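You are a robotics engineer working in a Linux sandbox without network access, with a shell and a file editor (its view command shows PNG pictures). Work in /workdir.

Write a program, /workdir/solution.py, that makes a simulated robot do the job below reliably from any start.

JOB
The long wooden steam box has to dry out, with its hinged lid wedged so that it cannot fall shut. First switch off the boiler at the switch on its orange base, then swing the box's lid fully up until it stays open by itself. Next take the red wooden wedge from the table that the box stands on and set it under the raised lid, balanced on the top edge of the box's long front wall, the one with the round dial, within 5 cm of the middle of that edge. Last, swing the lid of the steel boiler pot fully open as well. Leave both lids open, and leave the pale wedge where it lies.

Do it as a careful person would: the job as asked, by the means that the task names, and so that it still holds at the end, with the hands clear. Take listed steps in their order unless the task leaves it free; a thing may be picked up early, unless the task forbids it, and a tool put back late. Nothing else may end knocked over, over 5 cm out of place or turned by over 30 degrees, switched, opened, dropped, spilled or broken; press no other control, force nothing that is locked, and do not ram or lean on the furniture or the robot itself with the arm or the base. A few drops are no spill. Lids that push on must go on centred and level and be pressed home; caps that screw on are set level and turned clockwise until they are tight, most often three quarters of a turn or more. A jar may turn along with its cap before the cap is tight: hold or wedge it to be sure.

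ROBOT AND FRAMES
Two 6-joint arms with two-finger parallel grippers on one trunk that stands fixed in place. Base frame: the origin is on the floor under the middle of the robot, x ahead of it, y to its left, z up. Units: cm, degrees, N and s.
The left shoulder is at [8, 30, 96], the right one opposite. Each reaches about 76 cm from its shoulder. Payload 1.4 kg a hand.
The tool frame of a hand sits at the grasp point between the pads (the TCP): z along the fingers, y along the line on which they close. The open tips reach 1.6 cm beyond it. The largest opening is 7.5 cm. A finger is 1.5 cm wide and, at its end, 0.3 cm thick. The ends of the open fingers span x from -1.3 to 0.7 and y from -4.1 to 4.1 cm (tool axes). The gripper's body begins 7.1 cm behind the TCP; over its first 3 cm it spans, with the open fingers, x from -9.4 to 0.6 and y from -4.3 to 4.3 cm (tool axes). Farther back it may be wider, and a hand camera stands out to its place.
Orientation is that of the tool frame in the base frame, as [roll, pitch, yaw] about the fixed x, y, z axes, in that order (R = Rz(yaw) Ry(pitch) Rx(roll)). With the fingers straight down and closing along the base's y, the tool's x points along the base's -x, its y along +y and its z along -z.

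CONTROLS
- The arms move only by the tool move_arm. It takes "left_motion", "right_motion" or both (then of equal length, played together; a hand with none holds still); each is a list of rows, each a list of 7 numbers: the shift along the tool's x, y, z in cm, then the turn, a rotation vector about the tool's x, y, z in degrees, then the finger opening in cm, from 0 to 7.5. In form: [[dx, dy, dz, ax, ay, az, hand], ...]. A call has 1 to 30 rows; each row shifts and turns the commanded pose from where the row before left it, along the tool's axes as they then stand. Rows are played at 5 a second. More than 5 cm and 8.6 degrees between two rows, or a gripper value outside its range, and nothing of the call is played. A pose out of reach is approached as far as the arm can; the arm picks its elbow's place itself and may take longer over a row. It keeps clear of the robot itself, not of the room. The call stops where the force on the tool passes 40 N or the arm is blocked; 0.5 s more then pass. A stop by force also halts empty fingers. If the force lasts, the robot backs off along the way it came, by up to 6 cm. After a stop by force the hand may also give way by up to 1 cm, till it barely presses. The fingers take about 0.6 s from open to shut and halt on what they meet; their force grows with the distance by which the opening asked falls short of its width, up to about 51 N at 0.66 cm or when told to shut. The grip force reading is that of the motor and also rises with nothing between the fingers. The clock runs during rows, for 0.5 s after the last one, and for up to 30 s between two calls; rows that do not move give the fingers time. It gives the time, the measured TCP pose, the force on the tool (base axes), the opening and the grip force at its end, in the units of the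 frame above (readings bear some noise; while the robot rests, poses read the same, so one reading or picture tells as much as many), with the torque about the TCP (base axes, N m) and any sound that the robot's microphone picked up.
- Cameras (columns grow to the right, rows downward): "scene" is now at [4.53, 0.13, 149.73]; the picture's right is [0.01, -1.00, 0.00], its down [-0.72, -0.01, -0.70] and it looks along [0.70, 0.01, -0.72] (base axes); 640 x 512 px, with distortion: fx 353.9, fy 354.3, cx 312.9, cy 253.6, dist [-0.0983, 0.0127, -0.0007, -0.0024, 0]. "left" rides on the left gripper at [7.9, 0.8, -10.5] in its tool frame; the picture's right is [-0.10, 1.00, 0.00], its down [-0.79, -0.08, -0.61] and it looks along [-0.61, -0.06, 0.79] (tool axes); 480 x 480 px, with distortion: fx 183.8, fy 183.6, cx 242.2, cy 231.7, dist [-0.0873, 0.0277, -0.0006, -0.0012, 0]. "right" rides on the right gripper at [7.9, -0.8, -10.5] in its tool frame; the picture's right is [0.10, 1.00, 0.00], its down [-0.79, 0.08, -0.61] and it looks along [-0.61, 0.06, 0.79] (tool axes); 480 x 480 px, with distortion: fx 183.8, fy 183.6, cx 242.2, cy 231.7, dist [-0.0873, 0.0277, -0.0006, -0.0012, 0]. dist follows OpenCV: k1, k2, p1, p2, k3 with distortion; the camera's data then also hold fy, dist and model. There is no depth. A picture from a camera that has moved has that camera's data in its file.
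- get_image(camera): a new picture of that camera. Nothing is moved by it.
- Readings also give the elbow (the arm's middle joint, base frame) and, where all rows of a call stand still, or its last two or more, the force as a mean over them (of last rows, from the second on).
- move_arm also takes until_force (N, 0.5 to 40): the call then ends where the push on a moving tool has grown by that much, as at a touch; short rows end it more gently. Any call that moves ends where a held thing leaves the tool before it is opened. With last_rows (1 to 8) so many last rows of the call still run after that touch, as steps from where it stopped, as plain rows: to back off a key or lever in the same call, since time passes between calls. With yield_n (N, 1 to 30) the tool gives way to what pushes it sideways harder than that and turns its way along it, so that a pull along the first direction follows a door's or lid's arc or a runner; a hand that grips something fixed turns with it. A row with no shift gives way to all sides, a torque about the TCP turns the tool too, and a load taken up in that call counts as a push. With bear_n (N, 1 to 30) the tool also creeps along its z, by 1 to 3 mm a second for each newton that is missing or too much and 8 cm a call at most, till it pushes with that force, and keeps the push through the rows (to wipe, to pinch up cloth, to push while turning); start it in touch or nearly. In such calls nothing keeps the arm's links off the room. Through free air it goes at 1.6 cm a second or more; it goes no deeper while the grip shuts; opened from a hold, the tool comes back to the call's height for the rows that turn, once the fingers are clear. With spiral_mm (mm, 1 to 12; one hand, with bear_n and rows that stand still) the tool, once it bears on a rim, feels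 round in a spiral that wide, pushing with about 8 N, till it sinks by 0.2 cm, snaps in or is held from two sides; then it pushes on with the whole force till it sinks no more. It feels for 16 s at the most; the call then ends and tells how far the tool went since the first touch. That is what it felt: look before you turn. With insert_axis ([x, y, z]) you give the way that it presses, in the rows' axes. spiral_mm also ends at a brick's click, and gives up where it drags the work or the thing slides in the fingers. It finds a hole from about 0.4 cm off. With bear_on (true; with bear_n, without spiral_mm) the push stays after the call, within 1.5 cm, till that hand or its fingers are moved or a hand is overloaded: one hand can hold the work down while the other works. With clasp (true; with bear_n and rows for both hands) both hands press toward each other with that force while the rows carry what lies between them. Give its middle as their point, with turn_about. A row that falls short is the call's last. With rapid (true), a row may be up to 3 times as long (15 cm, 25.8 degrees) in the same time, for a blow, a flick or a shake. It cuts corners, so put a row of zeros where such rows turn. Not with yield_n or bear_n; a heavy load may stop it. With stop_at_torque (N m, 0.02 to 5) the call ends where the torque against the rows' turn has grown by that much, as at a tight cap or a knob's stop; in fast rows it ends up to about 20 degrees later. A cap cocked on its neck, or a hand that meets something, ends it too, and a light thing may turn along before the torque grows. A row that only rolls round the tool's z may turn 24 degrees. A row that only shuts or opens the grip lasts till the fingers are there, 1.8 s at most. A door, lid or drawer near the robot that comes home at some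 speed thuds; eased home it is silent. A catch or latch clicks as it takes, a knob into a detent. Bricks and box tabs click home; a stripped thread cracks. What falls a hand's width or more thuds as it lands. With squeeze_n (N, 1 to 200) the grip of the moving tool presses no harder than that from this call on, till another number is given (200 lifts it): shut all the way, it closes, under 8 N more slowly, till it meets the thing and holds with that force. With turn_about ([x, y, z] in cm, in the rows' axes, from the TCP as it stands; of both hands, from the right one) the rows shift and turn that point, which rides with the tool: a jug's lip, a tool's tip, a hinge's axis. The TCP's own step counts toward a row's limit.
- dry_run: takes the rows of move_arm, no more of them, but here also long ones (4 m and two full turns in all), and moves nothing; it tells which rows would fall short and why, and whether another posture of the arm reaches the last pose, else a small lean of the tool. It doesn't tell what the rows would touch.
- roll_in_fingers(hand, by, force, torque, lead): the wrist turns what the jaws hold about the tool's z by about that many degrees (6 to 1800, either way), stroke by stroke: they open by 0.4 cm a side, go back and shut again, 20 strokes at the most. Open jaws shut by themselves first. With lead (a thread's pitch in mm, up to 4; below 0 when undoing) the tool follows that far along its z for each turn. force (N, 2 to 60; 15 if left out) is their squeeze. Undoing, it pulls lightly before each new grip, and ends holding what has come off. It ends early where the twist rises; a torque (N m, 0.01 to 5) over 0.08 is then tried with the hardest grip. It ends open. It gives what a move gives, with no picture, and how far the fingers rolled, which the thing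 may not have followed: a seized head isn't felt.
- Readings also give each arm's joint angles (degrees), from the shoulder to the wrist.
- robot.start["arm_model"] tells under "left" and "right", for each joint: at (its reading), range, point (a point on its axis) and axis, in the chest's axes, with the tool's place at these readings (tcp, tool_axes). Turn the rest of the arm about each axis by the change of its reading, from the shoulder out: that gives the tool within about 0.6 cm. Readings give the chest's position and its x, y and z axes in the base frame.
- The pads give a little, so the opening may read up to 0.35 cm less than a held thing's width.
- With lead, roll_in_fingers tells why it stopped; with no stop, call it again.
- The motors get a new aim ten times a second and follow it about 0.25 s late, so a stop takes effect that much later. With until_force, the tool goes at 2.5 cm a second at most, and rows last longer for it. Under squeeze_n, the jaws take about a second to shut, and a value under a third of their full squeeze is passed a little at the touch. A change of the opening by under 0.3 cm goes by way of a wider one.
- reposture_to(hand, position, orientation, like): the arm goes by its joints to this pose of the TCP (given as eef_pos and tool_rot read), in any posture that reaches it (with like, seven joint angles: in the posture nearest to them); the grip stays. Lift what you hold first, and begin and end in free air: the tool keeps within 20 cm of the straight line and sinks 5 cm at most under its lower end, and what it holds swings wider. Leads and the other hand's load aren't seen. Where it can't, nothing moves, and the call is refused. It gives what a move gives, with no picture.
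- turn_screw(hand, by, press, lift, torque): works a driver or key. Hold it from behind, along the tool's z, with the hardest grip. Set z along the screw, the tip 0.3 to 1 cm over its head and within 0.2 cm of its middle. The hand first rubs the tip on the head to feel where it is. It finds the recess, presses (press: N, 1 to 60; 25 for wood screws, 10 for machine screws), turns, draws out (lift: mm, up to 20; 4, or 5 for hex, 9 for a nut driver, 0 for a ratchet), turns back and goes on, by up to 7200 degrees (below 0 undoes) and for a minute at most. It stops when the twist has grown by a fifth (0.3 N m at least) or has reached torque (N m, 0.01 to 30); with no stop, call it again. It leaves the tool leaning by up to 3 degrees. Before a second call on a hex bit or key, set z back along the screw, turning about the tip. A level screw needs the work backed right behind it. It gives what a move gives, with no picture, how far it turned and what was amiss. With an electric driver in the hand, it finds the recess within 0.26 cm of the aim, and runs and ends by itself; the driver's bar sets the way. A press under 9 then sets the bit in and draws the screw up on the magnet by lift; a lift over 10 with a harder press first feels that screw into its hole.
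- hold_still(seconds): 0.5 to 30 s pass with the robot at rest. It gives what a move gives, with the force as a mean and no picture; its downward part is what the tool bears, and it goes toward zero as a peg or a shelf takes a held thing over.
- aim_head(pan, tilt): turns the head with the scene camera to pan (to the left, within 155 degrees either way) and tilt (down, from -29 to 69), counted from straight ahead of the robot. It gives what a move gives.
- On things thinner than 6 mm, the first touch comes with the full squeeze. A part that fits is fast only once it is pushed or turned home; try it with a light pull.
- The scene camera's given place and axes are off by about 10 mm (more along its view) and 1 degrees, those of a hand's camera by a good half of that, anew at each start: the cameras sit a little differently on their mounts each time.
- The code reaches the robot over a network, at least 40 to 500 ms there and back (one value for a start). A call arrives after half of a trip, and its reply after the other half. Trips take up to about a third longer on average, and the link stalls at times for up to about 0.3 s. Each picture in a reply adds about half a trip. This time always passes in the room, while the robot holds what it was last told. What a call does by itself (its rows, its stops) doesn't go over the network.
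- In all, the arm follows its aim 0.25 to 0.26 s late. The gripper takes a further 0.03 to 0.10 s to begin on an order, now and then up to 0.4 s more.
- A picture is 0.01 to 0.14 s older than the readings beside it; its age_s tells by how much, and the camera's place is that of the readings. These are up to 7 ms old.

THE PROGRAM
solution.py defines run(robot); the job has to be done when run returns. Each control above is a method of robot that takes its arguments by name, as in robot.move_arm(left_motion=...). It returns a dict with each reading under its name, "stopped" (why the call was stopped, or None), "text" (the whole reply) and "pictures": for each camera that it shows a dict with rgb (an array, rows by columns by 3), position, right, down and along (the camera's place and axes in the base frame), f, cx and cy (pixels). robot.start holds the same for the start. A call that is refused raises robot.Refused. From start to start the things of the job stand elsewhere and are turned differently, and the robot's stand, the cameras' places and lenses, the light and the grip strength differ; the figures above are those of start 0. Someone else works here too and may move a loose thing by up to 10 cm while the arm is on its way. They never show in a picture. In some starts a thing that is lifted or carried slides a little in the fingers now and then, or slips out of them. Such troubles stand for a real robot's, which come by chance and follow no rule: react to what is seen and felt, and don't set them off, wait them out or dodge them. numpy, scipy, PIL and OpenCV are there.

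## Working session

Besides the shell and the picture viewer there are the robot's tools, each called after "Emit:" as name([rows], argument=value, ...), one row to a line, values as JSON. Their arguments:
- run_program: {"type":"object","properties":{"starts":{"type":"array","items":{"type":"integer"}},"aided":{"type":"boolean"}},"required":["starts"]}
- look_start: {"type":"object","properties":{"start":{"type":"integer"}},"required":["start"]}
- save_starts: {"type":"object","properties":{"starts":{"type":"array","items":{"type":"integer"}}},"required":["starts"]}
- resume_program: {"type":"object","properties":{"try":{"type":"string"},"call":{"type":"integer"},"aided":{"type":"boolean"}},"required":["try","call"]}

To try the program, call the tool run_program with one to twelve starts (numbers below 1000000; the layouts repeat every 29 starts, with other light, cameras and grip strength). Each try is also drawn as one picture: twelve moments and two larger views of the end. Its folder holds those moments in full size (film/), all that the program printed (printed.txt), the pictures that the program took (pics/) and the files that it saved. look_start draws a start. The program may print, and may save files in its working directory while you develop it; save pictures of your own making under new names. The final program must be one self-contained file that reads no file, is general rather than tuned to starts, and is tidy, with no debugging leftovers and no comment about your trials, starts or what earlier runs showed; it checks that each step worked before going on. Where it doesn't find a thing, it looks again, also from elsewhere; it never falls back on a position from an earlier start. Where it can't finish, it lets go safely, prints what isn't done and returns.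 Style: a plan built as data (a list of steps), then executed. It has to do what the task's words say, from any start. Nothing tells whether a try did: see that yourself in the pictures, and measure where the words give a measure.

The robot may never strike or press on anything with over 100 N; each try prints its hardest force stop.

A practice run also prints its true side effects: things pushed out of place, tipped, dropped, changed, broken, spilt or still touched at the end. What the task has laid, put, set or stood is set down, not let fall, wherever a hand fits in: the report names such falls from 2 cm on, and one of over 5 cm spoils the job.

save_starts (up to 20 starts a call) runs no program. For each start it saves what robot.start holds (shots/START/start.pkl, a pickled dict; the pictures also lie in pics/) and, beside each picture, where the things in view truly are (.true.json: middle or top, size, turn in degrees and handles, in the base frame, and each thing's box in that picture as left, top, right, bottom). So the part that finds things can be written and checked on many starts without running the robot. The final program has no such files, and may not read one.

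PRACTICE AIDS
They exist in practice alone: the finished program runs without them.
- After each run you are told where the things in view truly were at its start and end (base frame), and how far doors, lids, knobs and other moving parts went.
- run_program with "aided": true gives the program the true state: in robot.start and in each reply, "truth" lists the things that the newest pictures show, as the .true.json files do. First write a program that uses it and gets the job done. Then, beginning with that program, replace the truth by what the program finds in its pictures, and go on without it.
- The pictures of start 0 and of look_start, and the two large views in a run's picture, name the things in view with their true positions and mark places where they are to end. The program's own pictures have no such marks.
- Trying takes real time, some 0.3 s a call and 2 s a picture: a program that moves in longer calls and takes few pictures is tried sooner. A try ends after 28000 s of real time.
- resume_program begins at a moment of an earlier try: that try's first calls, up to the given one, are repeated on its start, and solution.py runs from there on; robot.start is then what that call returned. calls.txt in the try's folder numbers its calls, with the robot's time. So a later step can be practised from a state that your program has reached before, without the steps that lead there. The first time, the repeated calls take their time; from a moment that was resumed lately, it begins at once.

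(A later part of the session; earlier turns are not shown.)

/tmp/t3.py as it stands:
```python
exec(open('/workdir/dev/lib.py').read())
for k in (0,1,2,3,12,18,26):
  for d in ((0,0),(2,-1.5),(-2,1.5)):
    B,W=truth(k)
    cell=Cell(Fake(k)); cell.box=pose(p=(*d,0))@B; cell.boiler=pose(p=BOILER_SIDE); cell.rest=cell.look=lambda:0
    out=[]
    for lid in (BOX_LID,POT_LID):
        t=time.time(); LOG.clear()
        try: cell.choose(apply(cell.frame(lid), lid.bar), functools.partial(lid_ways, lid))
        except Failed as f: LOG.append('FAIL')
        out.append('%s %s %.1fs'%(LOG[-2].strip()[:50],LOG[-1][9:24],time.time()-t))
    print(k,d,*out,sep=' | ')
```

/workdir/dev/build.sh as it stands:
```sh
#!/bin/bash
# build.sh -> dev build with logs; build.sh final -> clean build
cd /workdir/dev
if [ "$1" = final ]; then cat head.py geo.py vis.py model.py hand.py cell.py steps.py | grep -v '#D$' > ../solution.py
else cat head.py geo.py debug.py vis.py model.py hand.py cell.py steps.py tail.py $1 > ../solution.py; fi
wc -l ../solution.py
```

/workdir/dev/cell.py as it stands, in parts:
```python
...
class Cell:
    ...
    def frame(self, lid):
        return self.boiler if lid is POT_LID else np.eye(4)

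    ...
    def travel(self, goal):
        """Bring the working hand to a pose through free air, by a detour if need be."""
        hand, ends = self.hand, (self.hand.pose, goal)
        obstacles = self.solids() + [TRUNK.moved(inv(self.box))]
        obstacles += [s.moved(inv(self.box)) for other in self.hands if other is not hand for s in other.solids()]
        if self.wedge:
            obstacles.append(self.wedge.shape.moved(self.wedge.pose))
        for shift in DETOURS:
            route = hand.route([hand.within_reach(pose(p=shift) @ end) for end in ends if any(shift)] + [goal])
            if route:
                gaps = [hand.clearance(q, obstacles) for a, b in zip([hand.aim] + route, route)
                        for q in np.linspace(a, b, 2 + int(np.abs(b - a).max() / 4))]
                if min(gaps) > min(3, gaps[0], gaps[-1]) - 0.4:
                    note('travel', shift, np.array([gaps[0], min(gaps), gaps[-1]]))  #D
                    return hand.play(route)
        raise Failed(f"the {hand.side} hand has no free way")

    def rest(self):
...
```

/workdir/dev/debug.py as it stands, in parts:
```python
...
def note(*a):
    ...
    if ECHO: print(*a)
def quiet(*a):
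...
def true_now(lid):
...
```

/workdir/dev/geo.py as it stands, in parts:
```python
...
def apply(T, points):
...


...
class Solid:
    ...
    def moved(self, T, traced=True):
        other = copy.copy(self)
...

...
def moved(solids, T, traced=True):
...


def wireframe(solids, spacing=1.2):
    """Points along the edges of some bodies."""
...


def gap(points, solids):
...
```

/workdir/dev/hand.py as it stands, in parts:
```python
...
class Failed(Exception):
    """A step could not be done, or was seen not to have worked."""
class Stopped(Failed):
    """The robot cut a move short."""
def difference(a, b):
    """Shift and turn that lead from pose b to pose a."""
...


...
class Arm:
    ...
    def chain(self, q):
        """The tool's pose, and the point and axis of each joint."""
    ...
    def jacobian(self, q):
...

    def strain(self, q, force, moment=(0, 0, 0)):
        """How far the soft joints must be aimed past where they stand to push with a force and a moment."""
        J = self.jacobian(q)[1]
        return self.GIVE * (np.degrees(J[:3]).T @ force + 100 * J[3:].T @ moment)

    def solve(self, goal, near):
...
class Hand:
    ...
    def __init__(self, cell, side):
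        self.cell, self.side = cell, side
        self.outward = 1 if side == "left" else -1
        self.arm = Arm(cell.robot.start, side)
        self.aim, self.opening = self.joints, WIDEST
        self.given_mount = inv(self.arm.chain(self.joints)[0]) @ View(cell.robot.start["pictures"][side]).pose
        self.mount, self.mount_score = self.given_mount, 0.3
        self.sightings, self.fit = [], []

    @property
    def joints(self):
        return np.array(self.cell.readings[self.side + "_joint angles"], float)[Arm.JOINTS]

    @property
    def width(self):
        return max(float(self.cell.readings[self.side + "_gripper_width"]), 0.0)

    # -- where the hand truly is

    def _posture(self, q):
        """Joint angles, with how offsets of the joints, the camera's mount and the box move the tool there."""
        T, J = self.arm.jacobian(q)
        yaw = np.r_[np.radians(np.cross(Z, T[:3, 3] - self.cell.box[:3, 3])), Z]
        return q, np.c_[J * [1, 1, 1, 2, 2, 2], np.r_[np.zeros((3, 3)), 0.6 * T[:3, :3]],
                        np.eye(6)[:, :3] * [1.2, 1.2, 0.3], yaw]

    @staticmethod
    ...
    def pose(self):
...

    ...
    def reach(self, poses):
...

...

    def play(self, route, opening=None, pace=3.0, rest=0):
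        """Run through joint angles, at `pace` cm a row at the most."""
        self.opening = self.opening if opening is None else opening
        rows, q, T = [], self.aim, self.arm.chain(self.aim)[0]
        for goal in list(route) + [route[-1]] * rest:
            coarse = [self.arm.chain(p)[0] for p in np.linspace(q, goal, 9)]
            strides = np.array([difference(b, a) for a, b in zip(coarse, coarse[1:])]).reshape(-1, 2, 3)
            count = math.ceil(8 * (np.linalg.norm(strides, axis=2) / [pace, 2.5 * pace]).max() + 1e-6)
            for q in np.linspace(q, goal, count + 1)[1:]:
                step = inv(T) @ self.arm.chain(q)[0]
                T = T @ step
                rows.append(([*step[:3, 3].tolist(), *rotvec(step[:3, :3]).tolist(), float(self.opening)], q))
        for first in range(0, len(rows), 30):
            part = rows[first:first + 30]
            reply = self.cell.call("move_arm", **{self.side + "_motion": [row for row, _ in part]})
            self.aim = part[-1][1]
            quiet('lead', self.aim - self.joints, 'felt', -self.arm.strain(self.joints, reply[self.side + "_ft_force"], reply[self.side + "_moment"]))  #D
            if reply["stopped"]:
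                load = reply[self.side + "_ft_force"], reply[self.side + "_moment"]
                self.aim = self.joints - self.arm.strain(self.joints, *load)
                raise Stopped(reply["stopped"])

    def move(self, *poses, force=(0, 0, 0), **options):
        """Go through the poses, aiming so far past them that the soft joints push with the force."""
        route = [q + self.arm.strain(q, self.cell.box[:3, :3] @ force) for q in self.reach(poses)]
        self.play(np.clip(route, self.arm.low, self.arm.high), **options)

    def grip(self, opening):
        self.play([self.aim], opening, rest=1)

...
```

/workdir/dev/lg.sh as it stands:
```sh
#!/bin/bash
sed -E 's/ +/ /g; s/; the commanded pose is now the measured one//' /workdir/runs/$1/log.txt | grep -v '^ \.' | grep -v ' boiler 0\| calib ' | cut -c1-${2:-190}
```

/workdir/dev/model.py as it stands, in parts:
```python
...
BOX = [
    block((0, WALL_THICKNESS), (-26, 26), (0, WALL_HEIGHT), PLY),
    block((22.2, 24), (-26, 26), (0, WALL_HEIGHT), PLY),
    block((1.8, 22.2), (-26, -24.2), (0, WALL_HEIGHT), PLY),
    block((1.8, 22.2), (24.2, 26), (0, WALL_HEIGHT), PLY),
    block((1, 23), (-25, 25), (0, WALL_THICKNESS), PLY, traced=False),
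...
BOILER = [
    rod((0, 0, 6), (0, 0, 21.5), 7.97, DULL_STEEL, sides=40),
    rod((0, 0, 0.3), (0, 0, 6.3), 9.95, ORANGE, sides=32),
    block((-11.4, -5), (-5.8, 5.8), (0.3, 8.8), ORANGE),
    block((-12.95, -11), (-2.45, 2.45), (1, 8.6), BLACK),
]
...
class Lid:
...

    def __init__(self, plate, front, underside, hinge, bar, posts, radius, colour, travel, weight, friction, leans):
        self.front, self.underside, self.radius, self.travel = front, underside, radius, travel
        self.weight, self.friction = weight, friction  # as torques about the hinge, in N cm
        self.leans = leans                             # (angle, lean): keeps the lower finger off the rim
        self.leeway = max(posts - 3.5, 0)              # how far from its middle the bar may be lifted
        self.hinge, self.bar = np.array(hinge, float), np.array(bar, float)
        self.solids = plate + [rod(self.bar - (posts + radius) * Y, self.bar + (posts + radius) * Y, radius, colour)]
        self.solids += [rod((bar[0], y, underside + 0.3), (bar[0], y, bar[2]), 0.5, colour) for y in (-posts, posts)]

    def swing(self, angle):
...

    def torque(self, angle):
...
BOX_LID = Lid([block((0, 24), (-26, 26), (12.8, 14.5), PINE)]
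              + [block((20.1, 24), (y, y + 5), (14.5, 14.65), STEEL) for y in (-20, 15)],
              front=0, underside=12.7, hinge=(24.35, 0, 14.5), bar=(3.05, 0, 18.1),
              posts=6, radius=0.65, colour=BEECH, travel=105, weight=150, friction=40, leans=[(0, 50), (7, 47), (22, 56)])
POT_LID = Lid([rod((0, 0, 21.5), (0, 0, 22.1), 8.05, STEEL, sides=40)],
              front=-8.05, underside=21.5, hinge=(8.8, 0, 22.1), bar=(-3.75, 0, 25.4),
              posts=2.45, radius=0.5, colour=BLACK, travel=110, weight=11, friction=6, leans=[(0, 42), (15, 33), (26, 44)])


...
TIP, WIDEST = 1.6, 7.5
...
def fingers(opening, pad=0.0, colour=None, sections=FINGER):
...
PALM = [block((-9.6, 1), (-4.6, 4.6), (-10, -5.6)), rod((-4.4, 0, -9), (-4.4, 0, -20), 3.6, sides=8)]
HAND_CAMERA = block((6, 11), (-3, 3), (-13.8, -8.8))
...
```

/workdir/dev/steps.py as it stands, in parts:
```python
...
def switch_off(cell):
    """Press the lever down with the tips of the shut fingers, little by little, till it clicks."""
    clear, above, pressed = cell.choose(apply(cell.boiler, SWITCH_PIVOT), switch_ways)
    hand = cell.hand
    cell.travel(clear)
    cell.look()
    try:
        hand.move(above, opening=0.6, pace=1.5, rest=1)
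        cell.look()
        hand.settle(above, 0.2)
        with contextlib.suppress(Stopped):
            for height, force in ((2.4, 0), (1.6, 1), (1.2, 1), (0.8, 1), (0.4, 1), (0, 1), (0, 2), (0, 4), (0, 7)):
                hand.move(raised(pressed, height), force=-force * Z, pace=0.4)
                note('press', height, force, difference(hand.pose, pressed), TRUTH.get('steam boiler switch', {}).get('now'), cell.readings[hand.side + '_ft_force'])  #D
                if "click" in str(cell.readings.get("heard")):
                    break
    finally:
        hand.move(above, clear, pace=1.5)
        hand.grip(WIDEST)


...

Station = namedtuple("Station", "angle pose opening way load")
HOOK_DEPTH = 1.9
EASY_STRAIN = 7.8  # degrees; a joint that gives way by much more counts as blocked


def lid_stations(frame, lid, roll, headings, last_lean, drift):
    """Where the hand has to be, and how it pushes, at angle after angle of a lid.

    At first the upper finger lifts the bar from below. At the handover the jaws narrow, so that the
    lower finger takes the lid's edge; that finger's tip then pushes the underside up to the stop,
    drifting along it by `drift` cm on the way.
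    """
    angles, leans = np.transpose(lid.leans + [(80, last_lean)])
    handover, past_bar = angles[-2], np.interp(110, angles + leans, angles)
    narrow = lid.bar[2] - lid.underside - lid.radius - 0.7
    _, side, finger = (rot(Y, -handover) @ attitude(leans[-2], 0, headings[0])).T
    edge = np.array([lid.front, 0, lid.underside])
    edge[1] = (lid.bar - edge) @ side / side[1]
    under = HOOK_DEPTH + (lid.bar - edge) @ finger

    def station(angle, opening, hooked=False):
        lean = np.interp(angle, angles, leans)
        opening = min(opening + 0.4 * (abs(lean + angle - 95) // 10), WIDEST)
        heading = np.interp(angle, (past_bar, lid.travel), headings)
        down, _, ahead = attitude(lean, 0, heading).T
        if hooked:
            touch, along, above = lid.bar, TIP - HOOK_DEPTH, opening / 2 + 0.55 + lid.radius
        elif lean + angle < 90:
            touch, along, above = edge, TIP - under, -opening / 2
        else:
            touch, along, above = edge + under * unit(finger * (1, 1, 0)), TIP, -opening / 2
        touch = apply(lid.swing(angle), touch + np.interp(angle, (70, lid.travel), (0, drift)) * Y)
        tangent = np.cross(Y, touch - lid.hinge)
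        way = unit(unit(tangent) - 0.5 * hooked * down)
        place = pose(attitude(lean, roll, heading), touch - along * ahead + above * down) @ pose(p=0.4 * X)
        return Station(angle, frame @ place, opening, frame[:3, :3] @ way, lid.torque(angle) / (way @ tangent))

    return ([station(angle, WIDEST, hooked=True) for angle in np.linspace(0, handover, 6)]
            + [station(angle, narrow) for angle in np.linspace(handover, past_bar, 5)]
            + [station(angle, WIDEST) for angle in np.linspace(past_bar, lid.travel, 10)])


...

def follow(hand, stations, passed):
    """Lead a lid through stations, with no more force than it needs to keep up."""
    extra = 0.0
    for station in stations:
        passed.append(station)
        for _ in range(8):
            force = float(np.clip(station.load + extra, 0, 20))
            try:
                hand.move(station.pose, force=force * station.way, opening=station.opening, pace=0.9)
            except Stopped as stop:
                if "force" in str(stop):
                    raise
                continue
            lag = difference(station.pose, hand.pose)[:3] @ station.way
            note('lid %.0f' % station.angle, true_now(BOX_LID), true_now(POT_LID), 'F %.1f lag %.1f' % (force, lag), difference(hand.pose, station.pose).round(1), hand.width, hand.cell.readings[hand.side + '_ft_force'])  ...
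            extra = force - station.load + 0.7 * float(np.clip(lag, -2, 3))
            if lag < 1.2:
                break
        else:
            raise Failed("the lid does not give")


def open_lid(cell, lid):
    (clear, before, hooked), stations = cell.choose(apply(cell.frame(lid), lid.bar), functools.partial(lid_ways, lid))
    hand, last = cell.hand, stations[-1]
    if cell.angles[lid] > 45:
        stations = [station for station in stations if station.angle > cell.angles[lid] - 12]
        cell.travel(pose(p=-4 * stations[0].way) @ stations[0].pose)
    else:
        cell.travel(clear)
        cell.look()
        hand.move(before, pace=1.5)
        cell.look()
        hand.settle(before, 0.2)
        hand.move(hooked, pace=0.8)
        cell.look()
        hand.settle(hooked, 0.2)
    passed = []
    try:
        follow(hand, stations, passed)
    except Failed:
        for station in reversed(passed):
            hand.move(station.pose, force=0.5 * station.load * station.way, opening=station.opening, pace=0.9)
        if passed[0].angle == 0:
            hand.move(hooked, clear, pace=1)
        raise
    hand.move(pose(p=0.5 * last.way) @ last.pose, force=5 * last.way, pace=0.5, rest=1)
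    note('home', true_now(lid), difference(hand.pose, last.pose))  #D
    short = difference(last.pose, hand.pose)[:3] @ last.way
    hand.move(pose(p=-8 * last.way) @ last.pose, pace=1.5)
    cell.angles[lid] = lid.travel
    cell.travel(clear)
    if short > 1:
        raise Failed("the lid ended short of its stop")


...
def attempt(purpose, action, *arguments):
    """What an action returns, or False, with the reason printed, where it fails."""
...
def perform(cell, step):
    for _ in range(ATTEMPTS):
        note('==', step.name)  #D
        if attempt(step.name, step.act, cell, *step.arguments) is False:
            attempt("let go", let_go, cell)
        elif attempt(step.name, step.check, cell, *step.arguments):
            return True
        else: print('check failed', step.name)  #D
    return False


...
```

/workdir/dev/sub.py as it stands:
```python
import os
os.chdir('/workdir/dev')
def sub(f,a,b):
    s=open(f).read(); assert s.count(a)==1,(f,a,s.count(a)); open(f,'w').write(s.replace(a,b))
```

```bash
cd /workdir/dev && for s in 12 17; do sed -E 's/ +/ /g' ../runs/012_start$s/log.txt | grep -B1 ' lid [0-9]\| home ' | grep -v '^--' | sed 's/felt.*//' | paste - - | head -22 | cut -c1-200; grep 'way' ../runs/012_start$s/log.txt; done
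```

```text
 . lead [-0.47 -3.08 -2.57 -8.03 3.41 -1.09] 	 44.6 c21 lid 0 0.0 -0.0 F 8.9 lag 0.2 [-0.1 0.2 -0.2 1.5 0.4 -0.2] 7.41 [-4.1, -0.8, -9.4]
 . lead [-0.81 -3.64 -3.13 -8.43 2.4 -0.79] 	 45.8 c22 lid 4 2.2 -0.0 F 9.0 lag 0.8 [-0.5 0.4 -0.7 3. 1.1 -0.2] 7.41 [-7.5, 0.0, -10.1]
 . lead [-0.99 -3.32 -3.12 -9.32 2.01 -1.19] 	 47.0 c23 lid 9 7.4 -0.0 F 9.5 lag 0.4 [-0.4 0.3 -0.2 2.9 0.5 0.2] 7.4 [-8.9, 1.6, -8.0]
 . lead [ -0.88 -2.98 -3.14 -10.32 2.05 -1.96] 	 48.0 c24 lid 13 11.8 -0.0 F 9.6 lag 0.4 [-0.5 0.4 -0.2 2.2 0.7 0.6] 7.41 [-4.1, -2.5, -6.7]
 . lead [-0.87 -2.66 -2.63 -9.83 1.28 -2.28] 	 48.9 c25 lid 18 18.5 -0.0 F 9.7 lag -0.5 [-0.1 0.2 0.6 1.4 -0.9 1.1] 7.41 [-6.4, -0.3, -4.0]
 . lead [-0.63 -2.3 -2.8 -7.76 0.7 -1.89] 	 49.9 c26 lid 22 24.1 -0.0 F 9.2 lag -0.9 [ 0.2 0.3 0.9 0.7 -2.2 1.3] 7.44 [-5.5, -0.2, -6.6]
 . lead [-0.51 -2.1 -2.22 -5.81 0.47 -0.12] 	 51.4 c27 lid 22 23.8 -0.0 F 7.6 lag -1.1 [ 0.2 0.1 1. 1.8 -1.9 0.4] 4.49 [-3.7, 0.7, -6.5]
 . lead [-0.46 -2.72 -2.38 -7. 0.84 -0.27] 	 52.4 c28 lid 27 24.7 -0.0 F 6.6 lag 0.7 [-0.3 0.1 -0.6 2.3 1.3 -0.2] 4.14 [-6.1, 1.7, -7.6]
 . lead [-0.4 -2.86 -2.6 -8.08 0.85 0.11] 	 53.7 c29 lid 32 30.6 -0.0 F 8.1 lag 0.2 [ 0. 0.1 -0.2 2.4 0.6 -0.4] 4.14 [-1.2, -1.8, -6.9]
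 . lead [-0.33 -2.61 -2.25 -9.4 0.47 -1.35] 	 54.8 c30 lid 37 34.2 -0.0 F 7.8 lag 0.6 [-0.2 0.2 -0.5 1.5 1.5 0.2] 4.14 [-2.2, -2.3, -6.0]
 . lead [-0.25 -1.94 -2.57 -9.47 0.53 -1.23] 	 55.8 c31 lid 43 39.4 -0.0 F 7.8 lag 0.6 [-0.3 0.2 -0.6 1.2 1.8 -0.3] 4.48 [-7.8, 2.0, -7.2]
 . lead [-0.17 -2.08 -2.44 -7.9 1.06 -1.33] 	 57.1 c32 lid 43 42.0 -0.0 F 8.2 lag -0.2 [ 0.2 -0.1 0. 0. -0.1 -0.7] 7.52 [-1.6, -2.0, -5.6]
 . lead [-0.37 -1.44 -2.42 -8.12 0.05 -1.21] 	 58.2 c33 lid 50 47.5 -0.0 F 7.5 lag 0.3 [-0.1 -0.1 -0.4 0.5 1.1 -0.8] 7.52 [-3.8, 0.3, -3.9]
 . lead [-0.4 -0.62 -2.56 -7.71 -0.17 -1.07] 	 59.3 c34 lid 56 53.7 -0.0 F 7.0 lag 0.6 [-0.3 -0.2 -0.5 0.6 1.6 -1.1] 7.52 [-13.7, 4.7, -5.1]
 . lead [-0.51 -0.29 -2.01 -6.76 -1.04 -0.77] 	 60.3 c35 lid 63 61.1 -0.0 F 6.6 lag 0.5 [-0.3 -0.2 -0.4 0.7 1.6 -0.8] 7.52 [-9.9, 2.4, -4.0]
 . lead [-0.43 0.45 -2.07 -5.13 -1.11 -0.64] 	 61.3 c36 lid 70 68.2 -0.0 F 6.2 lag 0.5 [-0.4 -0.1 -0.3 0.5 1.3 -0.7] 7.52 [-2.1, -0.8, -0.2]
 . lead [-0.41 0.55 -1.54 -3.46 -1.34 -0.41] 	 62.5 c37 lid 77 75.7 -0.0 F 5.6 lag 0.4 [-0.3 -0. -0.3 0.4 1.1 -0.3] 7.52 [-12.7, 2.2, -2.7]
 . lead [-0.46 0.29 -0.5 -1.85 -1.62 -0.41] 	 63.6 c38 lid 84 83.5 -0.0 F 5.0 lag 0.1 [-0.1 -0. -0.1 -0. 0.5 0.2] 7.52 [-8.5, 1.7, -1.6]
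 . lead [-0.35 0.45 -0.19 -0.9 -1.22 -0.17] 	 64.8 c39 lid 91 90.8 -0.0 F 4.2 lag 0.1 [-0.1 -0. -0.1 0. 0.4 0.2] 7.52 [-8.2, 1.9, -2.7]
 . lead [-0.14 0.34 0.56 -0.78 -0.66 -0.18] 	 66.0 c40 lid 98 98.4 -0.0 F 3.4 lag -0.1 [ 0.1 0.1 -0.1 -0.1 0.6 0.1] 7.52 [-5.2, 0.0, 2.1]
 . lead [-0.32 0.96 -0.6 0.35 -0.84 -0.03] 	 67.2 c41 lid 105 105.0 -0.0 F 2.5 lag 0.2 [-0.2 -0. -0.2 -0. 0.5 0.3] 7.52 [-14.9, 3.4, -2.7]
 . lead [-0.58 2.17 0.02 -2.02 -1.56 -0.01] 	 68.5 c42 home 105.0 [ 0.03 0. -0.22 0.3 2.28 0.61]
        . way [90.  15.  -2.5  1.5 88.   0.   8.4]
        . way [-90.    0.    0.    1.5  88.    0.    7.8]
 . lead [-0.66 -3.21 -2.62 -6.93 4.28 -1.16] 	 42.5 c20 lid 0 0.0 -0.0 F 8.9 lag 0.4 [-0.2 0.2 -0.3 1.7 0.6 -0.4] 7.41 [-1.3, -2.5, -8.9]
 . lead [-0.99 -3.17 -3.24 -7.63 3.5 -0.72] 	 43.6 c21 lid 4 2.8 -0.0 F 9.2 lag 0.5 [-0.5 0.4 -0.4 3. 0.9 -0.5] 7.41 [-6.2, -0.8, -10.2]
 . lead [-1.19 -3.27 -2.98 -9.08 3.27 -1.34] 	 44.8 c22 lid 9 6.8 -0.0 F 9.4 lag 0.6 [-0.6 0.3 -0.3 3.1 1.2 -0.1] 7.41 [-7.1, 0.4, -10.4]
 . lead [-1.23 -2.92 -2.73 -9.88 2.74 -1.9 ] 	 46.0 c23 lid 13 12.4 -0.0 F 9.7 lag 0.1 [-0.5 0.3 0.1 2.7 0.5 0.5] 7.41 [-8.0, -0.2, -7.5]
 . lead [-1.27 -2.73 -2.77 -9.24 1.8 -2.47] 	 47.0 c24 lid 18 17.9 -0.0 F 9.6 lag -0.2 [-0.4 0.2 0.4 2. -0.6 1.2] 7.42 [-8.6, 1.4, -6.1]
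 . lead [-0.99 -2.43 -2.12 -8.76 1.15 -2.38] 	 47.9 c25 lid 22 23.9 -0.0 F 9.3 lag -0.8 [-0.1 0.3 1. 1.3 -1.5 1.6] 7.45 [-7.8, 0.2, -7.4]
 . lead [-0.71 -2.25 -2.79 -5.06 1.27 -0.27] 	 48.9 c26 lid 22 22.7 -0.0 F 7.8 lag -0.6 [-0. 0.1 0.7 2. -1.5 0.3] 4.49 [-4.6, 0.7, -6.8]
 . lead [-0.81 -2.75 -2.45 -7.19 1.65 -0.14] 	 49.9 c27 lid 27 24.7 -0.0 F 7.1 lag 0.6 [-0.4 -0. -0.5 2.8 1.4 -0.5] 4.17 [-2.8, -1.5, -6.8]
 . lead [-0.64 -2.43 -2.75 -8.06 1.93 -0.65] 	 51.2 c28 lid 32 31.3 -0.0 F 8.5 lag -0.1 [-0.2 0.1 0.2 1.8 0.2 -0.3] 4.17 [-4.5, 0.5, -6.9]
 . lead [-0.62 -2.11 -2.35 -8.63 1.26 -1.71] 	 52.2 c29 lid 37 36.0 -0.0 F 8.1 lag 0.1 [-0.3 0.1 0.1 0.9 0.5 0.2] 4.17 [-6.2, -0.4, -6.5]
 . lead [-0.5 -1.44 -2.4 -8.68 1.22 -2.1 ] 	 53.2 c30 lid 43 41.2 -0.0 F 7.7 lag 0.2 [-0.3 0.1 0. 0.2 0.8 -0.1] 4.5 [-10.4, 3.2, -6.8]
 . lead [-0.32 -1.56 -1.89 -6.38 0.73 -1.49] 	 54.7 c31 lid 43 44.7 -0.0 F 7.8 lag -0.9 [ 0.2 0.1 1. -0.5 -1.6 0.2] 7.51 [-5.5, 1.5, -4.1]
 . lead [-0.75 -1.49 -1.06 -7.41 -1.21 -1.25] 	 55.8 c32 lid 50 49.1 -0.0 F 6.6 lag -0.1 [-0.2 0. 0.3 0.8 0.2 0.7] 7.51 [-1.0, -2.7, -2.5]
 . lead [-0.77 -0.71 -1.22 -6.34 -1.5 -1.08] 	 57.0 c33 lid 56 55.5 -0.0 F 5.8 lag 0.1 [-0.3 -0. 0.3 0.6 0.4 0.4] 7.51 [-5.1, -0.4, -2.3]
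 . lead [-0.83 0.19 -1.88 -4.92 -1.81 -0.99] 	 58.0 c34 lid 63 61.5 -0.0 F 5.1 lag 0.4 [-0.6 -0. 0.1 0.4 0.5 0.4] 7.51 [-12.8, 3.5, -1.9]
 . lead [-0.66 0.5 -1.61 -3.2 -1.61 -0.55] 	 59.1 c35 lid 70 69.1 -0.0 F 4.6 lag 0.3 [-0.4 0. 0.3 0.1 -0. 0.3] 7.51 [-6.2, 0.2, -0.5]
 . lead [-0.59 0.44 -0.8 -2.37 -1.64 -0.47] 	 60.3 c36 lid 77 76.4 -0.0 F 3.9 lag 0.2 [-0.3 0. 0.3 -0. 0.1 0.5] 7.51 [-14.2, 3.5, -1.4]
 . lead [-0.4 0.77 -0.78 -0.96 -1.1 -0.48] 	 61.5 c37 lid 84 83.8 -0.0 F 3.2 lag 0.2 [-0.3 0.1 0.4 -0.4 -0.2 0.4] 7.51 [-10.0, 2.8, -2.0]
 . lead [-0.38 0.87 -0.67 -0.21 -0.88 -0.25] 	 62.7 c38 lid 91 91.0 -0.0 F 2.4 lag 0.2 [-0.3 0. 0.4 -0.3 -0.3 0.4] 7.51 [-9.3, 2.0, -1.0]
 . lead [-0.24 0.84 -0.32 0.03 -0.51 -0.25] 	 63.8 c39 lid 98 98.4 -0.0 F 1.7 lag 0.2 [-0.2 0.1 0.5 -0.3 -0.3 0.3] 7.51 [-11.6, 2.9, -1.2]
 . lead [-0.29 1.19 -0.42 -0.73 -0.89 -0.09] 	 65.2 c40 lid 105 105.0 -0.0 F 1.0 lag 0.4 [-0.3 0.1 0.4 0. 0.4 0.7] 7.51 [-15.9, 3.3, -2.3]
 . lead [-0.86 2.42 0.92 -3.41 -1.46 -0.37] 	 66.8 c41 home 105.0 [-0.11 -0.02 0.45 0.12 2.22 0.88]
        . way [90.  15.   2.5  1.5 88.   0.   7.8]
        . way [-90.    0.    0.    1.5  88.    0.    7.8]
```

```bash
cd /workdir/dev && ./lg.sh 009_start9 160 | sed -n '/c18 lid/,/c27 lid/p'; echo;  ./lg.sh 008_start18 160 | grep -B3 -A4 'left the tool'; grep -l 'left the tool' ../runs/*/log.txt; grep -A12 -i 'reposture' ../runs/*/printed.txt | head
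```

```text
 54.5 c18 lid 22 21.6 -0.0 F 8.6 lag -0.1 [ 0. -0. 0.1 0. -0.8 0.8] 7.43 [-8.0, 1.2, -7.7]
 55.7 c19 lid 22 21.3 -0.0 F 7.5 lag -0.2 [ 0. -0.1 0.3 0.2 -1. 0.7] 4.49 [-5.9, 1.5, -8.3]
 57.0 c20 !! None stopped in row 3 (left hand): the held thing left the tool
 60.4 c21 lid 27 27.7 -0.0 F 7.1 lag -0.9 [ 0. 0.1 0.9 0.2 -2.7 0.9] 4.12 [-5.4, 0.3, -6.2]
 62.0 c22 lid 32 33.6 -0.0 F 7.5 lag -0.9 [ 0.1 0.1 0.9 0.3 -2.7 1. ] 4.12 [-7.6, 0.9, -8.8]
 63.1 c23 lid 37 36.7 -0.0 F 6.5 lag -0.2 [-0.2 0.1 0.4 0.7 -1.8 0.5] 4.12 [-8.7, 0.7, -7.8]
 64.5 c24 lid 43 41.8 -0.0 F 6.0 lag -0.1 [-0.3 0.2 0.4 0.4 -1.7 0.3] 4.47 [-6.3, 0.2, -7.0]
 65.8 c25 lid 43 43.2 -0.0 F 5.9 lag -0.5 [-0.1 0.1 0.8 0.2 -2.7 0.4] 7.49 [-5.4, 0.1, -7.8]
 67.3 c26 lid 50 47.5 -0.0 F 4.9 lag 0.4 [-0.6 0.1 0.1 0.5 -0.6 0.3] 7.49 [-7.5, 0.5, -6.2]
 68.6 c27 lid 56 53.8 -0.0 F 4.5 lag 0.6 [-0.8 0.2 0. 0.4 0.2 0.3] 7.49 [-8.9, 1.2, -3.8]

138.2 c76 lid 21 105.0 18.8 F 0.7 lag 0.7 [-0.8 -0.1 -0.2 0.7 1.5 -0.7] 7.49 [1.1, -3.3, 2.0]
139.4 c77 lid 26 105.0 25.3 F 1.1 lag 0.5 [-0.5 -0.5 -0.2 0.2 0.5 -0.4] 7.47 [3.4, -3.1, 1.4]
140.7 c78 lid 26 105.0 22.9 F 0.9 lag 0.2 [-0.5 -0.2 -0. -0.3 0.2 -0.2] 2.75 [-4.5, -1.4, 0.3]
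141.8 c79 !! None stopped in row 3 (left hand): the held thing left the tool
142.8 c80 !! None stopped in row 3 (left hand): the held thing left the tool
142.8 c80 FAILED the left arm was stopped: stopped in row 3 (left hand): the held thing left the tool
145.5 c82 !! thud None
145.5 c82 == swing the pot's lid fully open
145.5 c82 chose left 13 [ 3. 31. 22. -21. 110. -90.] [ 20. 59. 74. 71. 121. -59.]
145.5 c82 travel (0, 0, 0) [3.14 3.14 4.49]
../runs/008_start18/log.txt
../runs/009_start9/log.txt
```

```bash
cd /workdir/dev && cat > /tmp/t4.py <<'EOF'
exec(open('/workdir/dev/lib.py').read())
for lid,roll,h in ((POT_LID,-90,(0,8)),(POT_LID,90,(-25,-25)),(POT_LID,-90,(-25,-25)),(BOX_LID,90,(8,-15))):
    print('heading',roll,h)
    for s in lid_stations(np.eye(4),lid,roll,h,88,0)[4:13]:
        F=fingers(s.opening); 
        if roll<0: F=F[3:]+F[:3]
        parts={'A':wireframe(F[:3],.1),'B':wireframe(F[3:],.1),'body':wireframe(PALM+[HAND_CAMERA],.3)}
        L=moved(lid.solids,lid.swing(s.angle)); obs={'wall':BOX[:1] if lid is BOX_LID else BOILER[:1],'plate':L[:1],'bar':L[-3:-2],'post':L[-2:]}
        print('%3.0f %.1f'%(s.angle,s.opening),' | '.join(n+' '+' '.join('%s %4.1f'%(o,min(9.9,gap(apply(s.pose,p),obs[o]))) for o in obs) for n,p in parts.items()))
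EOF
python3 /tmp/t4.py
```

```text
heading -90 (0, 8)
 21 7.5 A wall  6.0 plate  1.5 bar -0.0 post  0.7 | B wall  1.1 plate  2.2 bar  7.9 post  3.8 | body wall  6.4 plate  2.5 bar  4.8 post  4.1
 26 7.5 A wall  7.0 plate  1.7 bar -0.0 post  0.7 | B wall  1.6 plate  2.7 bar  7.8 post  3.8 | body wall  6.4 plate  2.0 bar  4.8 post  4.5
 26 3.5 A wall  6.6 plate  1.1 bar  0.5 post  0.9 | B wall  3.9 plate -0.0 bar  4.4 post  1.4 | body wall  7.3 plate  2.0 bar  4.7 post  4.0
 32 3.1 A wall  8.2 plate  1.7 bar  0.5 post  0.9 | B wall  5.6 plate -0.1 bar  4.0 post  1.0 | body wall  8.3 plate  2.3 bar  5.6 post  5.2
 37 2.7 A wall  9.7 plate  1.9 bar  0.4 post  0.9 | B wall  7.3 plate -0.1 bar  3.3 post  0.9 | body wall  9.2 plate  2.7 bar  6.3 post  6.3
 43 2.7 A wall  9.9 plate  1.1 bar  0.5 post  1.0 | B wall  8.2 plate  0.0 bar  3.4 post  0.9 | body wall  9.6 plate  2.4 bar  7.1 post  5.6
 48 3.1 A wall  9.9 plate  0.7 bar  0.6 post  1.1 | B wall  9.0 plate  0.0 bar  3.4 post  0.9 | body wall  9.9 plate  2.3 bar  7.6 post  5.2
 48 7.5 A wall  9.9 plate  4.2 bar  3.4 post  2.9 | B wall  9.0 plate  0.0 bar  3.4 post  0.9 | body wall  9.9 plate  2.4 bar  7.6 post  5.6
 55 7.5 A wall  9.9 plate  3.3 bar  4.0 post  3.5 | B wall  9.9 plate  0.0 bar  3.4 post  0.9 | body wall  9.9 plate  2.5 bar  8.5 post  4.9
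heading 90 (-25, -25)
 21 7.5 A wall  6.0 plate  1.4 bar -0.4 post  0.6 | B wall  1.1 plate  1.8 bar  7.1 post  3.2 | body wall  6.4 plate  2.4 bar  4.1 post  3.3
 26 7.5 A wall  7.0 plate  1.6 bar -0.4 post  0.6 | B wall  1.6 plate  2.2 bar  7.0 post  3.3 | body wall  6.4 plate  1.9 bar  4.1 post  3.7
 26 3.5 A wall  6.3 plate  0.7 bar  0.5 post  0.4 | B wall  3.6 plate -0.1 bar  4.2 post  1.0 | body wall  7.0 plate  1.9 bar  4.1 post  3.4
 32 3.1 A wall  7.9 plate  1.3 bar  0.5 post  0.5 | B wall  5.4 plate -0.2 bar  3.8 post  0.6 | body wall  8.1 plate  2.1 bar  4.8 post  4.6
 37 2.7 A wall  9.6 plate  1.3 bar  0.1 post  0.4 | B wall  7.2 plate -0.3 bar  3.0 post -0.1 | body wall  9.1 plate  2.5 bar  5.4 post  5.7
 43 2.7 A wall  9.9 plate  0.6 bar  0.3 post  0.5 | B wall  8.1 plate -0.3 bar  3.1 post  0.1 | body wall  9.5 plate  2.5 bar  6.1 post  5.3
 48 3.1 A wall  9.9 plate  0.3 bar  0.2 post  0.7 | B wall  8.9 plate -0.3 bar  3.2 post  0.1 | body wall  9.9 plate  2.3 bar  6.6 post  4.8
 48 7.5 A wall  9.9 plate  3.6 bar  3.2 post  2.7 | B wall  8.9 plate -0.3 bar  3.2 post  0.1 | body wall  9.9 plate  2.4 bar  6.6 post  5.2
 55 7.5 A wall  9.9 plate  2.9 bar  3.8 post  3.4 | B wall  9.9 plate -0.3 bar  3.1 post  0.1 | body wall  9.9 plate  2.4 bar  7.4 post  4.5
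heading -90 (-25, -25)
 21 7.5 A wall  6.0 plate  1.3 bar -0.5 post  0.2 | B wall  1.1 plate  1.8 bar  6.1 post  3.1 | body wall  6.4 plate  2.5 bar  3.6 post  3.1
 26 7.5 A wall  7.0 plate  1.5 bar -0.5 post  0.1 | B wall  1.6 plate  2.0 bar  6.1 post  3.2 | body wall  6.4 plate  2.0 bar  3.3 post  3.5
 26 3.5 A wall  6.3 plate  0.6 bar  0.2 post  0.1 | B wall  3.6 plate -0.2 bar  3.8 post  1.0 | body wall  7.0 plate  2.0 bar  3.9 post  3.2
 32 3.1 A wall  7.9 plate  1.1 bar  0.5 post  0.5 | B wall  5.4 plate -0.3 bar  3.7 post  0.6 | body wall  8.1 plate  2.3 bar  4.5 post  4.3
 37 2.7 A wall  9.6 plate  1.7 bar  0.3 post  0.6 | B wall  7.2 plate -0.3 bar  3.0 post  0.1 | body wall  9.1 plate  2.7 bar  5.2 post  5.4
 43 2.7 A wall  9.9 plate  1.0 bar  0.5 post  0.9 | B wall  8.1 plate -0.3 bar  3.3 post  0.2 | body wall  9.5 plate  2.5 bar  5.5 post  5.3
 48 3.1 A wall  9.9 plate  0.6 bar  0.6 post  1.2 | B wall  8.9 plate -0.0 bar  3.3 post  0.3 | body wall  9.9 plate  2.4 bar  6.0 post  4.8
 48 7.5 A wall  9.9 plate  4.1 bar  3.1 post  2.5 | B wall  8.9 plate -0.0 bar  3.3 post  0.3 | body wall  9.9 plate  2.3 bar  5.9 post  5.2
 55 7.5 A wall  9.9 plate  3.1 bar  3.9 post  3.7 | B wall  9.9 plate -0.0 bar  3.4 post  0.4 | body wall  9.9 plate  2.6 bar  6.4 post  4.5
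heading 90 (8, -15)
 18 7.5 A wall  9.7 plate  1.8 bar -0.1 post  2.7 | B wall  3.4 plate  1.8 bar  7.6 post  4.3 | body wall  7.3 plate  2.0 bar  3.5 post  3.8
 22 7.5 A wall  9.9 plate  2.0 bar -0.1 post  2.9 | B wall  4.7 plate  2.1 bar  7.7 post  3.7 | body wall  8.3 plate  1.7 bar  3.6 post  4.0
 22 4.5 A wall  9.9 plate  1.7 bar  0.1 post  2.9 | B wall  7.0 plate -0.2 bar  5.0 post  3.5 | body wall  9.3 plate  1.7 bar  3.6 post  3.7
 27 4.1 A wall  9.9 plate  1.9 bar  0.4 post  3.5 | B wall  9.2 plate -0.2 bar  4.8 post  3.5 | body wall  9.9 plate  2.0 bar  4.3 post  4.7
 32 4.1 A wall  9.9 plate  1.8 bar  0.4 post  3.8 | B wall  9.9 plate  0.0 bar  4.6 post  3.3 | body wall  9.9 plate  2.1 bar  5.0 post  5.1
 37 4.1 A wall  9.9 plate  1.1 bar  0.5 post  4.2 | B wall  9.9 plate  0.1 bar  4.7 post  3.2 | body wall  9.9 plate  2.0 bar  5.8 post  4.6
 43 4.5 A wall  9.9 plate  1.0 bar  0.6 post  4.5 | B wall  9.9 plate  0.1 bar  4.8 post  2.9 | body wall  9.9 plate  1.9 bar  6.4 post  4.3
 43 7.5 A wall  9.9 plate  3.4 bar  1.8 post  4.6 | B wall  9.9 plate  0.1 bar  4.8 post  2.9 | body wall  9.9 plate  1.9 bar  6.4 post  4.6
 50 7.5 A wall  9.9 plate  2.8 bar  2.6 post  5.4 | B wall  9.9 plate  0.1 bar  4.8 post  3.0 | body wall  9.9 plate  2.3 bar  7.8 post  4.3
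```

```bash
cd /workdir/dev && python3 - <<'EOF'
from sub import *
sub('hand.py','''    def strain(self, q, force, moment=(0, 0, 0)):
        """How far the soft joints must be aimed past where they stand to push with a force and a moment."""
        J = self.jacobian(q)[1]
        return self.GIVE * (np.degrees(J[:3]).T @ force + 100 * J[3:].T @ moment)
''','''    def strain(self, q, force):
        """How far the soft joints must be aimed past where they stand to push with a force."""
        return self.GIVE * (np.degrees(self.jacobian(q)[1][:3]).T @ force)
''')
sub('hand.py','''            self.aim = part[-1][1]
            quiet('lead', self.aim - self.joints, 'felt', -self.arm.strain(self.joints, reply[self.side + "_ft_force"], reply[self.side + "_moment"]))  #D
            if reply["stopped"]:
                load = reply[self.side + "_ft_force"], reply[self.side + "_moment"]
                self.aim = self.joints - self.arm.strain(self.joints, *load)
                raise Stopped(reply["stopped"])
''','''            self.aim = part[-1][1]
            if reply["stopped"]:
                self.aim, self.aim_is_sure = self.joints, False
                raise Stopped(reply["stopped"])
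''')
sub('hand.py',"self.aim, self.opening = self.joints, WIDEST","self.aim, self.aim_is_sure, self.opening = self.joints, True, WIDEST")
sub('hand.py','''    # -- where the hand truly is
''','''    @property
    def push(self):
        return -self.cell.box[:3, :3].T @ self.cell.readings[self.side + "_ft_force"]

    # -- where the hand truly is
''')
sub('hand.py','''        """Run through joint angles, at `pace` cm a row at the most."""
        self.opening = self.opening if opening is None else opening
        rows, q, T = [], self.aim, self.arm.chain(self.aim)[0]
        for goal in list(route) + [route[-1]] * rest:
''','''        """Run through joint angles, at `pace` cm a row at the most, with one opening for all or for each."""
        openings = np.broadcast_to(self.opening if opening is None else opening, len(route))
        rows, q, T = [], self.aim, self.arm.chain(self.aim)[0]
        for goal, opening in zip(route, openings):
            self.opening = float(opening)
''')
sub('hand.py',"float(self.opening)], q))","self.opening], q))")
sub('hand.py',"def play(self, route, opening=None, pace=3.0, rest=0):","def play(self, route, opening=None, pace=3.0):")
sub('hand.py',"self.play([self.aim], opening, rest=1)","self.play([self.aim] * 2, opening)")
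sub('hand.py','''        route = [q + self.arm.strain(q, self.cell.box[:3, :3] @ force) for q in self.reach(poses)]
''','''        forces = np.broadcast_to(force, (len(poses), 3)) @ self.cell.box[:3, :3].T
        route = [q + self.arm.strain(q, force) for q, force in zip(self.reach(poses), forces)]
''')
sub('hand.py','''    def grip(self, opening):''','''    def regain_aim(self):
        """A stop leaves the aim unknown; in free air it is about where the joints stand."""
        if not self.aim_is_sure:
            self.aim, self.aim_is_sure = self.joints, np.abs(self.aim - self.joints).max() < 1.5

    def grip(self, opening):''')
sub('cell.py','''        hand, ends = self.hand, (self.hand.pose, goal)
''','''        hand, ends = self.hand, (self.hand.pose, goal)
        hand.regain_aim()
''')
sub('cell.py','''                    return hand.play(route)
''','''                    hand.play(route)
                    return hand.regain_aim()
''')
sub('steps.py',"hand.move(above, opening=0.6, pace=1.5, rest=1)","hand.move(above, above, opening=0.6, pace=1.5)")
sub('steps.py',"((2.4, 0), (1.6, 1), (1.2, 1),","((1.6, 1), (1.2, 1),")
s=open('steps.py').read()
a=s.index('def follow('); b=s.index('def open_lid(')
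s=s[:a]+'''def follow(hand, stations, passed):
    """Lead a lid through stations, stroke by stroke, with no more force than it needs to keep up."""
    extra, stroke = 0.0, []
    for station in stations:
        stroke.append(station)
        if not station.pause:
            continue
        for _ in range(6):
            try:
                hand.move(*(s.pose for s in stroke), force=[max(s.load + extra, 0) * s.way for s in stroke],
                          opening=[s.opening for s in stroke], pace=0.9)
            except Stopped as stop:
                if "force" in str(stop):
                    raise
                continue
            lag = difference(station.pose, hand.pose)[:3] @ station.way
            note('lid %.0f' % station.angle, true_now(BOX_LID), true_now(POT_LID), 'F %.1f lag %.1f' % (station.load + extra, lag), difference(hand.pose, station.pose).round(1), hand.width, hand.push.round(), 'lead %.1f' % np.abs(hand.aim - hand.joints).max())  #D
            extra = max(extra + 0.7 * float(np.clip(lag, -2, 3)), -station.load)
            passed += stroke
            stroke = [station]
            if lag < 1.2:
                break
        else:
            raise Failed("the lid does not give")
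        stroke = []


def push_home(hand, last):
    """Ease a lid against its stop. Returns by how much the finger has stayed short of it."""
    with contextlib.suppress(Stopped):
        for past, force in ((-0.3, 0), (0, 0.5), (0.2, 1.5), (0.4, 3)):
            hand.move(pose(p=past * last.way) @ last.pose, force=(last.load + force) * last.way, pace=0.7)
            note('home', past, true_now(BOX_LID), true_now(POT_LID), difference(hand.pose, last.pose), hand.push.round())  #D
            if past >= 0 and hand.push @ last.way > 15:
                break
    return difference(last.pose, hand.pose)[:3] @ last.way


'''+s[b:]
open('steps.py','w').write(s)
sub('steps.py','''    hand.move(pose(p=0.5 * last.way) @ last.pose, force=5 * last.way, pace=0.5, rest=1)
    note('home', true_now(lid), difference(hand.pose, last.pose))  #D
    short = difference(last.pose, hand.pose)[:3] @ last.way
''','''    short = push_home(hand, last)
''')
sub('steps.py',"follow(hand, stations, passed)\n    except","follow(hand, stations[:-1], passed)\n    except")
sub('steps.py',"if passed[0].angle == 0:","if stations[0].angle == 0:")
sub('steps.py','"angle pose opening way load"','"angle pose opening way load pause"')
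sub('steps.py','''    narrow = lid.bar[2] - lid.underside - lid.radius - 0.7
''','')
sub('steps.py','''    def station(angle, opening, hooked=False):
        lean = np.interp(angle, angles, leans)
        opening = min(opening + 0.4 * (abs(lean + angle - 95) // 10), WIDEST)
''','''    def station(number, angle, opening=WIDEST, hooked=False):
        lean = np.interp(angle, angles, leans)
''')
sub('steps.py','''        return Station(angle, frame @ place, opening, frame[:3, :3] @ way, lid.torque(angle) / (way @ tangent))

    return ([station(angle, WIDEST, hooked=True) for angle in np.linspace(0, handover, 6)]
            + [station(angle, narrow) for angle in np.linspace(handover, past_bar, 5)]
            + [station(angle, WIDEST) for angle in np.linspace(past_bar, lid.travel, 10)])
''','''        load = lid.torque(angle) / (way @ tangent)
        return Station(angle, frame @ place, opening, frame[:3, :3] @ way, load, number < 2 or load < EASY_LOAD)

    return ([station(k, angle, hooked=True) for k, angle in enumerate(np.linspace(0, handover, 6))]
            + [station(k, angle, lid.jaws[k]) for k, angle in enumerate(np.linspace(handover, past_bar, 5))]
            + [station(k, angle) for k, angle in enumerate(np.linspace(past_bar, lid.travel, 10))])
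''')
sub('steps.py',"EASY_STRAIN = 7.8  # degrees; a joint that gives way by much more counts as blocked\n","EASY_STRAIN = 7.8  # degrees; a joint that comes to rest much farther from its aim counts as blocked\nEASY_LOAD = 6.0    # N; under more, the hand pauses only at the beginning of each phase\n")
sub('model.py',"""    def __init__(self, plate, front, underside, hinge, bar, posts, radius, colour, travel, weight, friction, leans):""","""    def __init__(self, plate, front, underside, hinge, bar, posts, radius, colour, travel, weight, friction,
                 leans, jaws):""")
sub('model.py',"""        self.leeway =""","""        self.jaws = jaws                               # openings that keep the upper finger off plate and bar
        self.leeway =""")
sub('model.py',"friction=40, leans=[(0, 50), (7, 47), (22, 56)])","friction=40,\n              leans=[(0, 50), (7, 47), (22, 56)], jaws=(3.8, 3.8, 3.8, 3.8, 4.2))")
sub('model.py',"friction=6, leans=[(0, 42), (15, 33), (26, 44)])","friction=6,\n              leans=[(0, 42), (15, 33), (26, 44)], jaws=(3.4, 2.7, 2.7, 2.7, 3.1))")
sub('steps.py','''        elif attempt(step.name, step.check, cell, *step.arguments):
            return True
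        else: print('check failed', step.name)  #D
''','''        if attempt(step.name, step.check, cell, *step.arguments):
            return True
        print('check failed', step.name)  #D
''')
EOF
```

```text
(no output)
```

```bash
cd /workdir/dev && python3 - <<'EOF'
from sub import *
sub('steps.py','''                    raise
                continue
''','''                    raise
                stroke = list(itertools.dropwhile(lambda s: abs(s.opening - hand.width) > 2, stroke)) or [station]
                continue
''')
EOF
./build.sh; python3 /tmp/t3.py | tail -6;  ./lg.sh 012_start26 | tail -6
```

```text
1317 ../solution.py
18 | (0, 0) | . way [90.  15.  -2.5  1.5 88.   0.   7.8] chose left 1 [- 0.2s | . way [ 90.  -25.    0.    1.5  88.    0.    7.8] chose left 1 [  0.2s
18 | (2, -1.5) | . way [90.   8.  -2.5  1.5 88.   0.   7.8] chose left 1 [- 0.2s | . way [-90.  -25.    0.    1.5  88.    0.    7.8] chose left 5 [  0.3s
18 | (-2, 1.5) | . way [90.  15.  -2.5  1.5 88.   0.   7.8] chose left 1 [- 0.2s | . way [ 90.  -25.    0.    1.5  88.    0.    7.8] chose left 5 [  0.3s
26 | (0, 0) | . way [ 90.    0.   -2.5   1.5 104.    8.8   7.8] chose left 4 [  0.4s | . way [-90.    0.    0.    1.5  88.    0.    7.8] chose right 1 [ 0.1s
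26 | (2, -1.5) | . way [ 90.    8.    2.5   1.5 104.    8.8   7.8] chose left 8 [  0.6s | . way [-90.    0.    0.    1.5  88.    0.    7.8] chose right 1 [ 0.1s
26 | (-2, 1.5) | . way [90.   0.  -2.5  1.5 96.   0.   7.8] chose left 2 [  0.4s | . way [-90.    0.    0.    1.5  88.    0.    7.8] chose right 1 [ 0.2s
139.2 c86 == review
139.2 c86 look #16 [0.58] [-0.1 -0.08 0.25 -0.02 0.21 0. ]
139.2 c86 switch 23 0.0
139.2 c86 overview #17 0.57
139.2 c86 switch 23 0.0
139.2 c86 FAILED take a last look no camera shows how the switch stands
```

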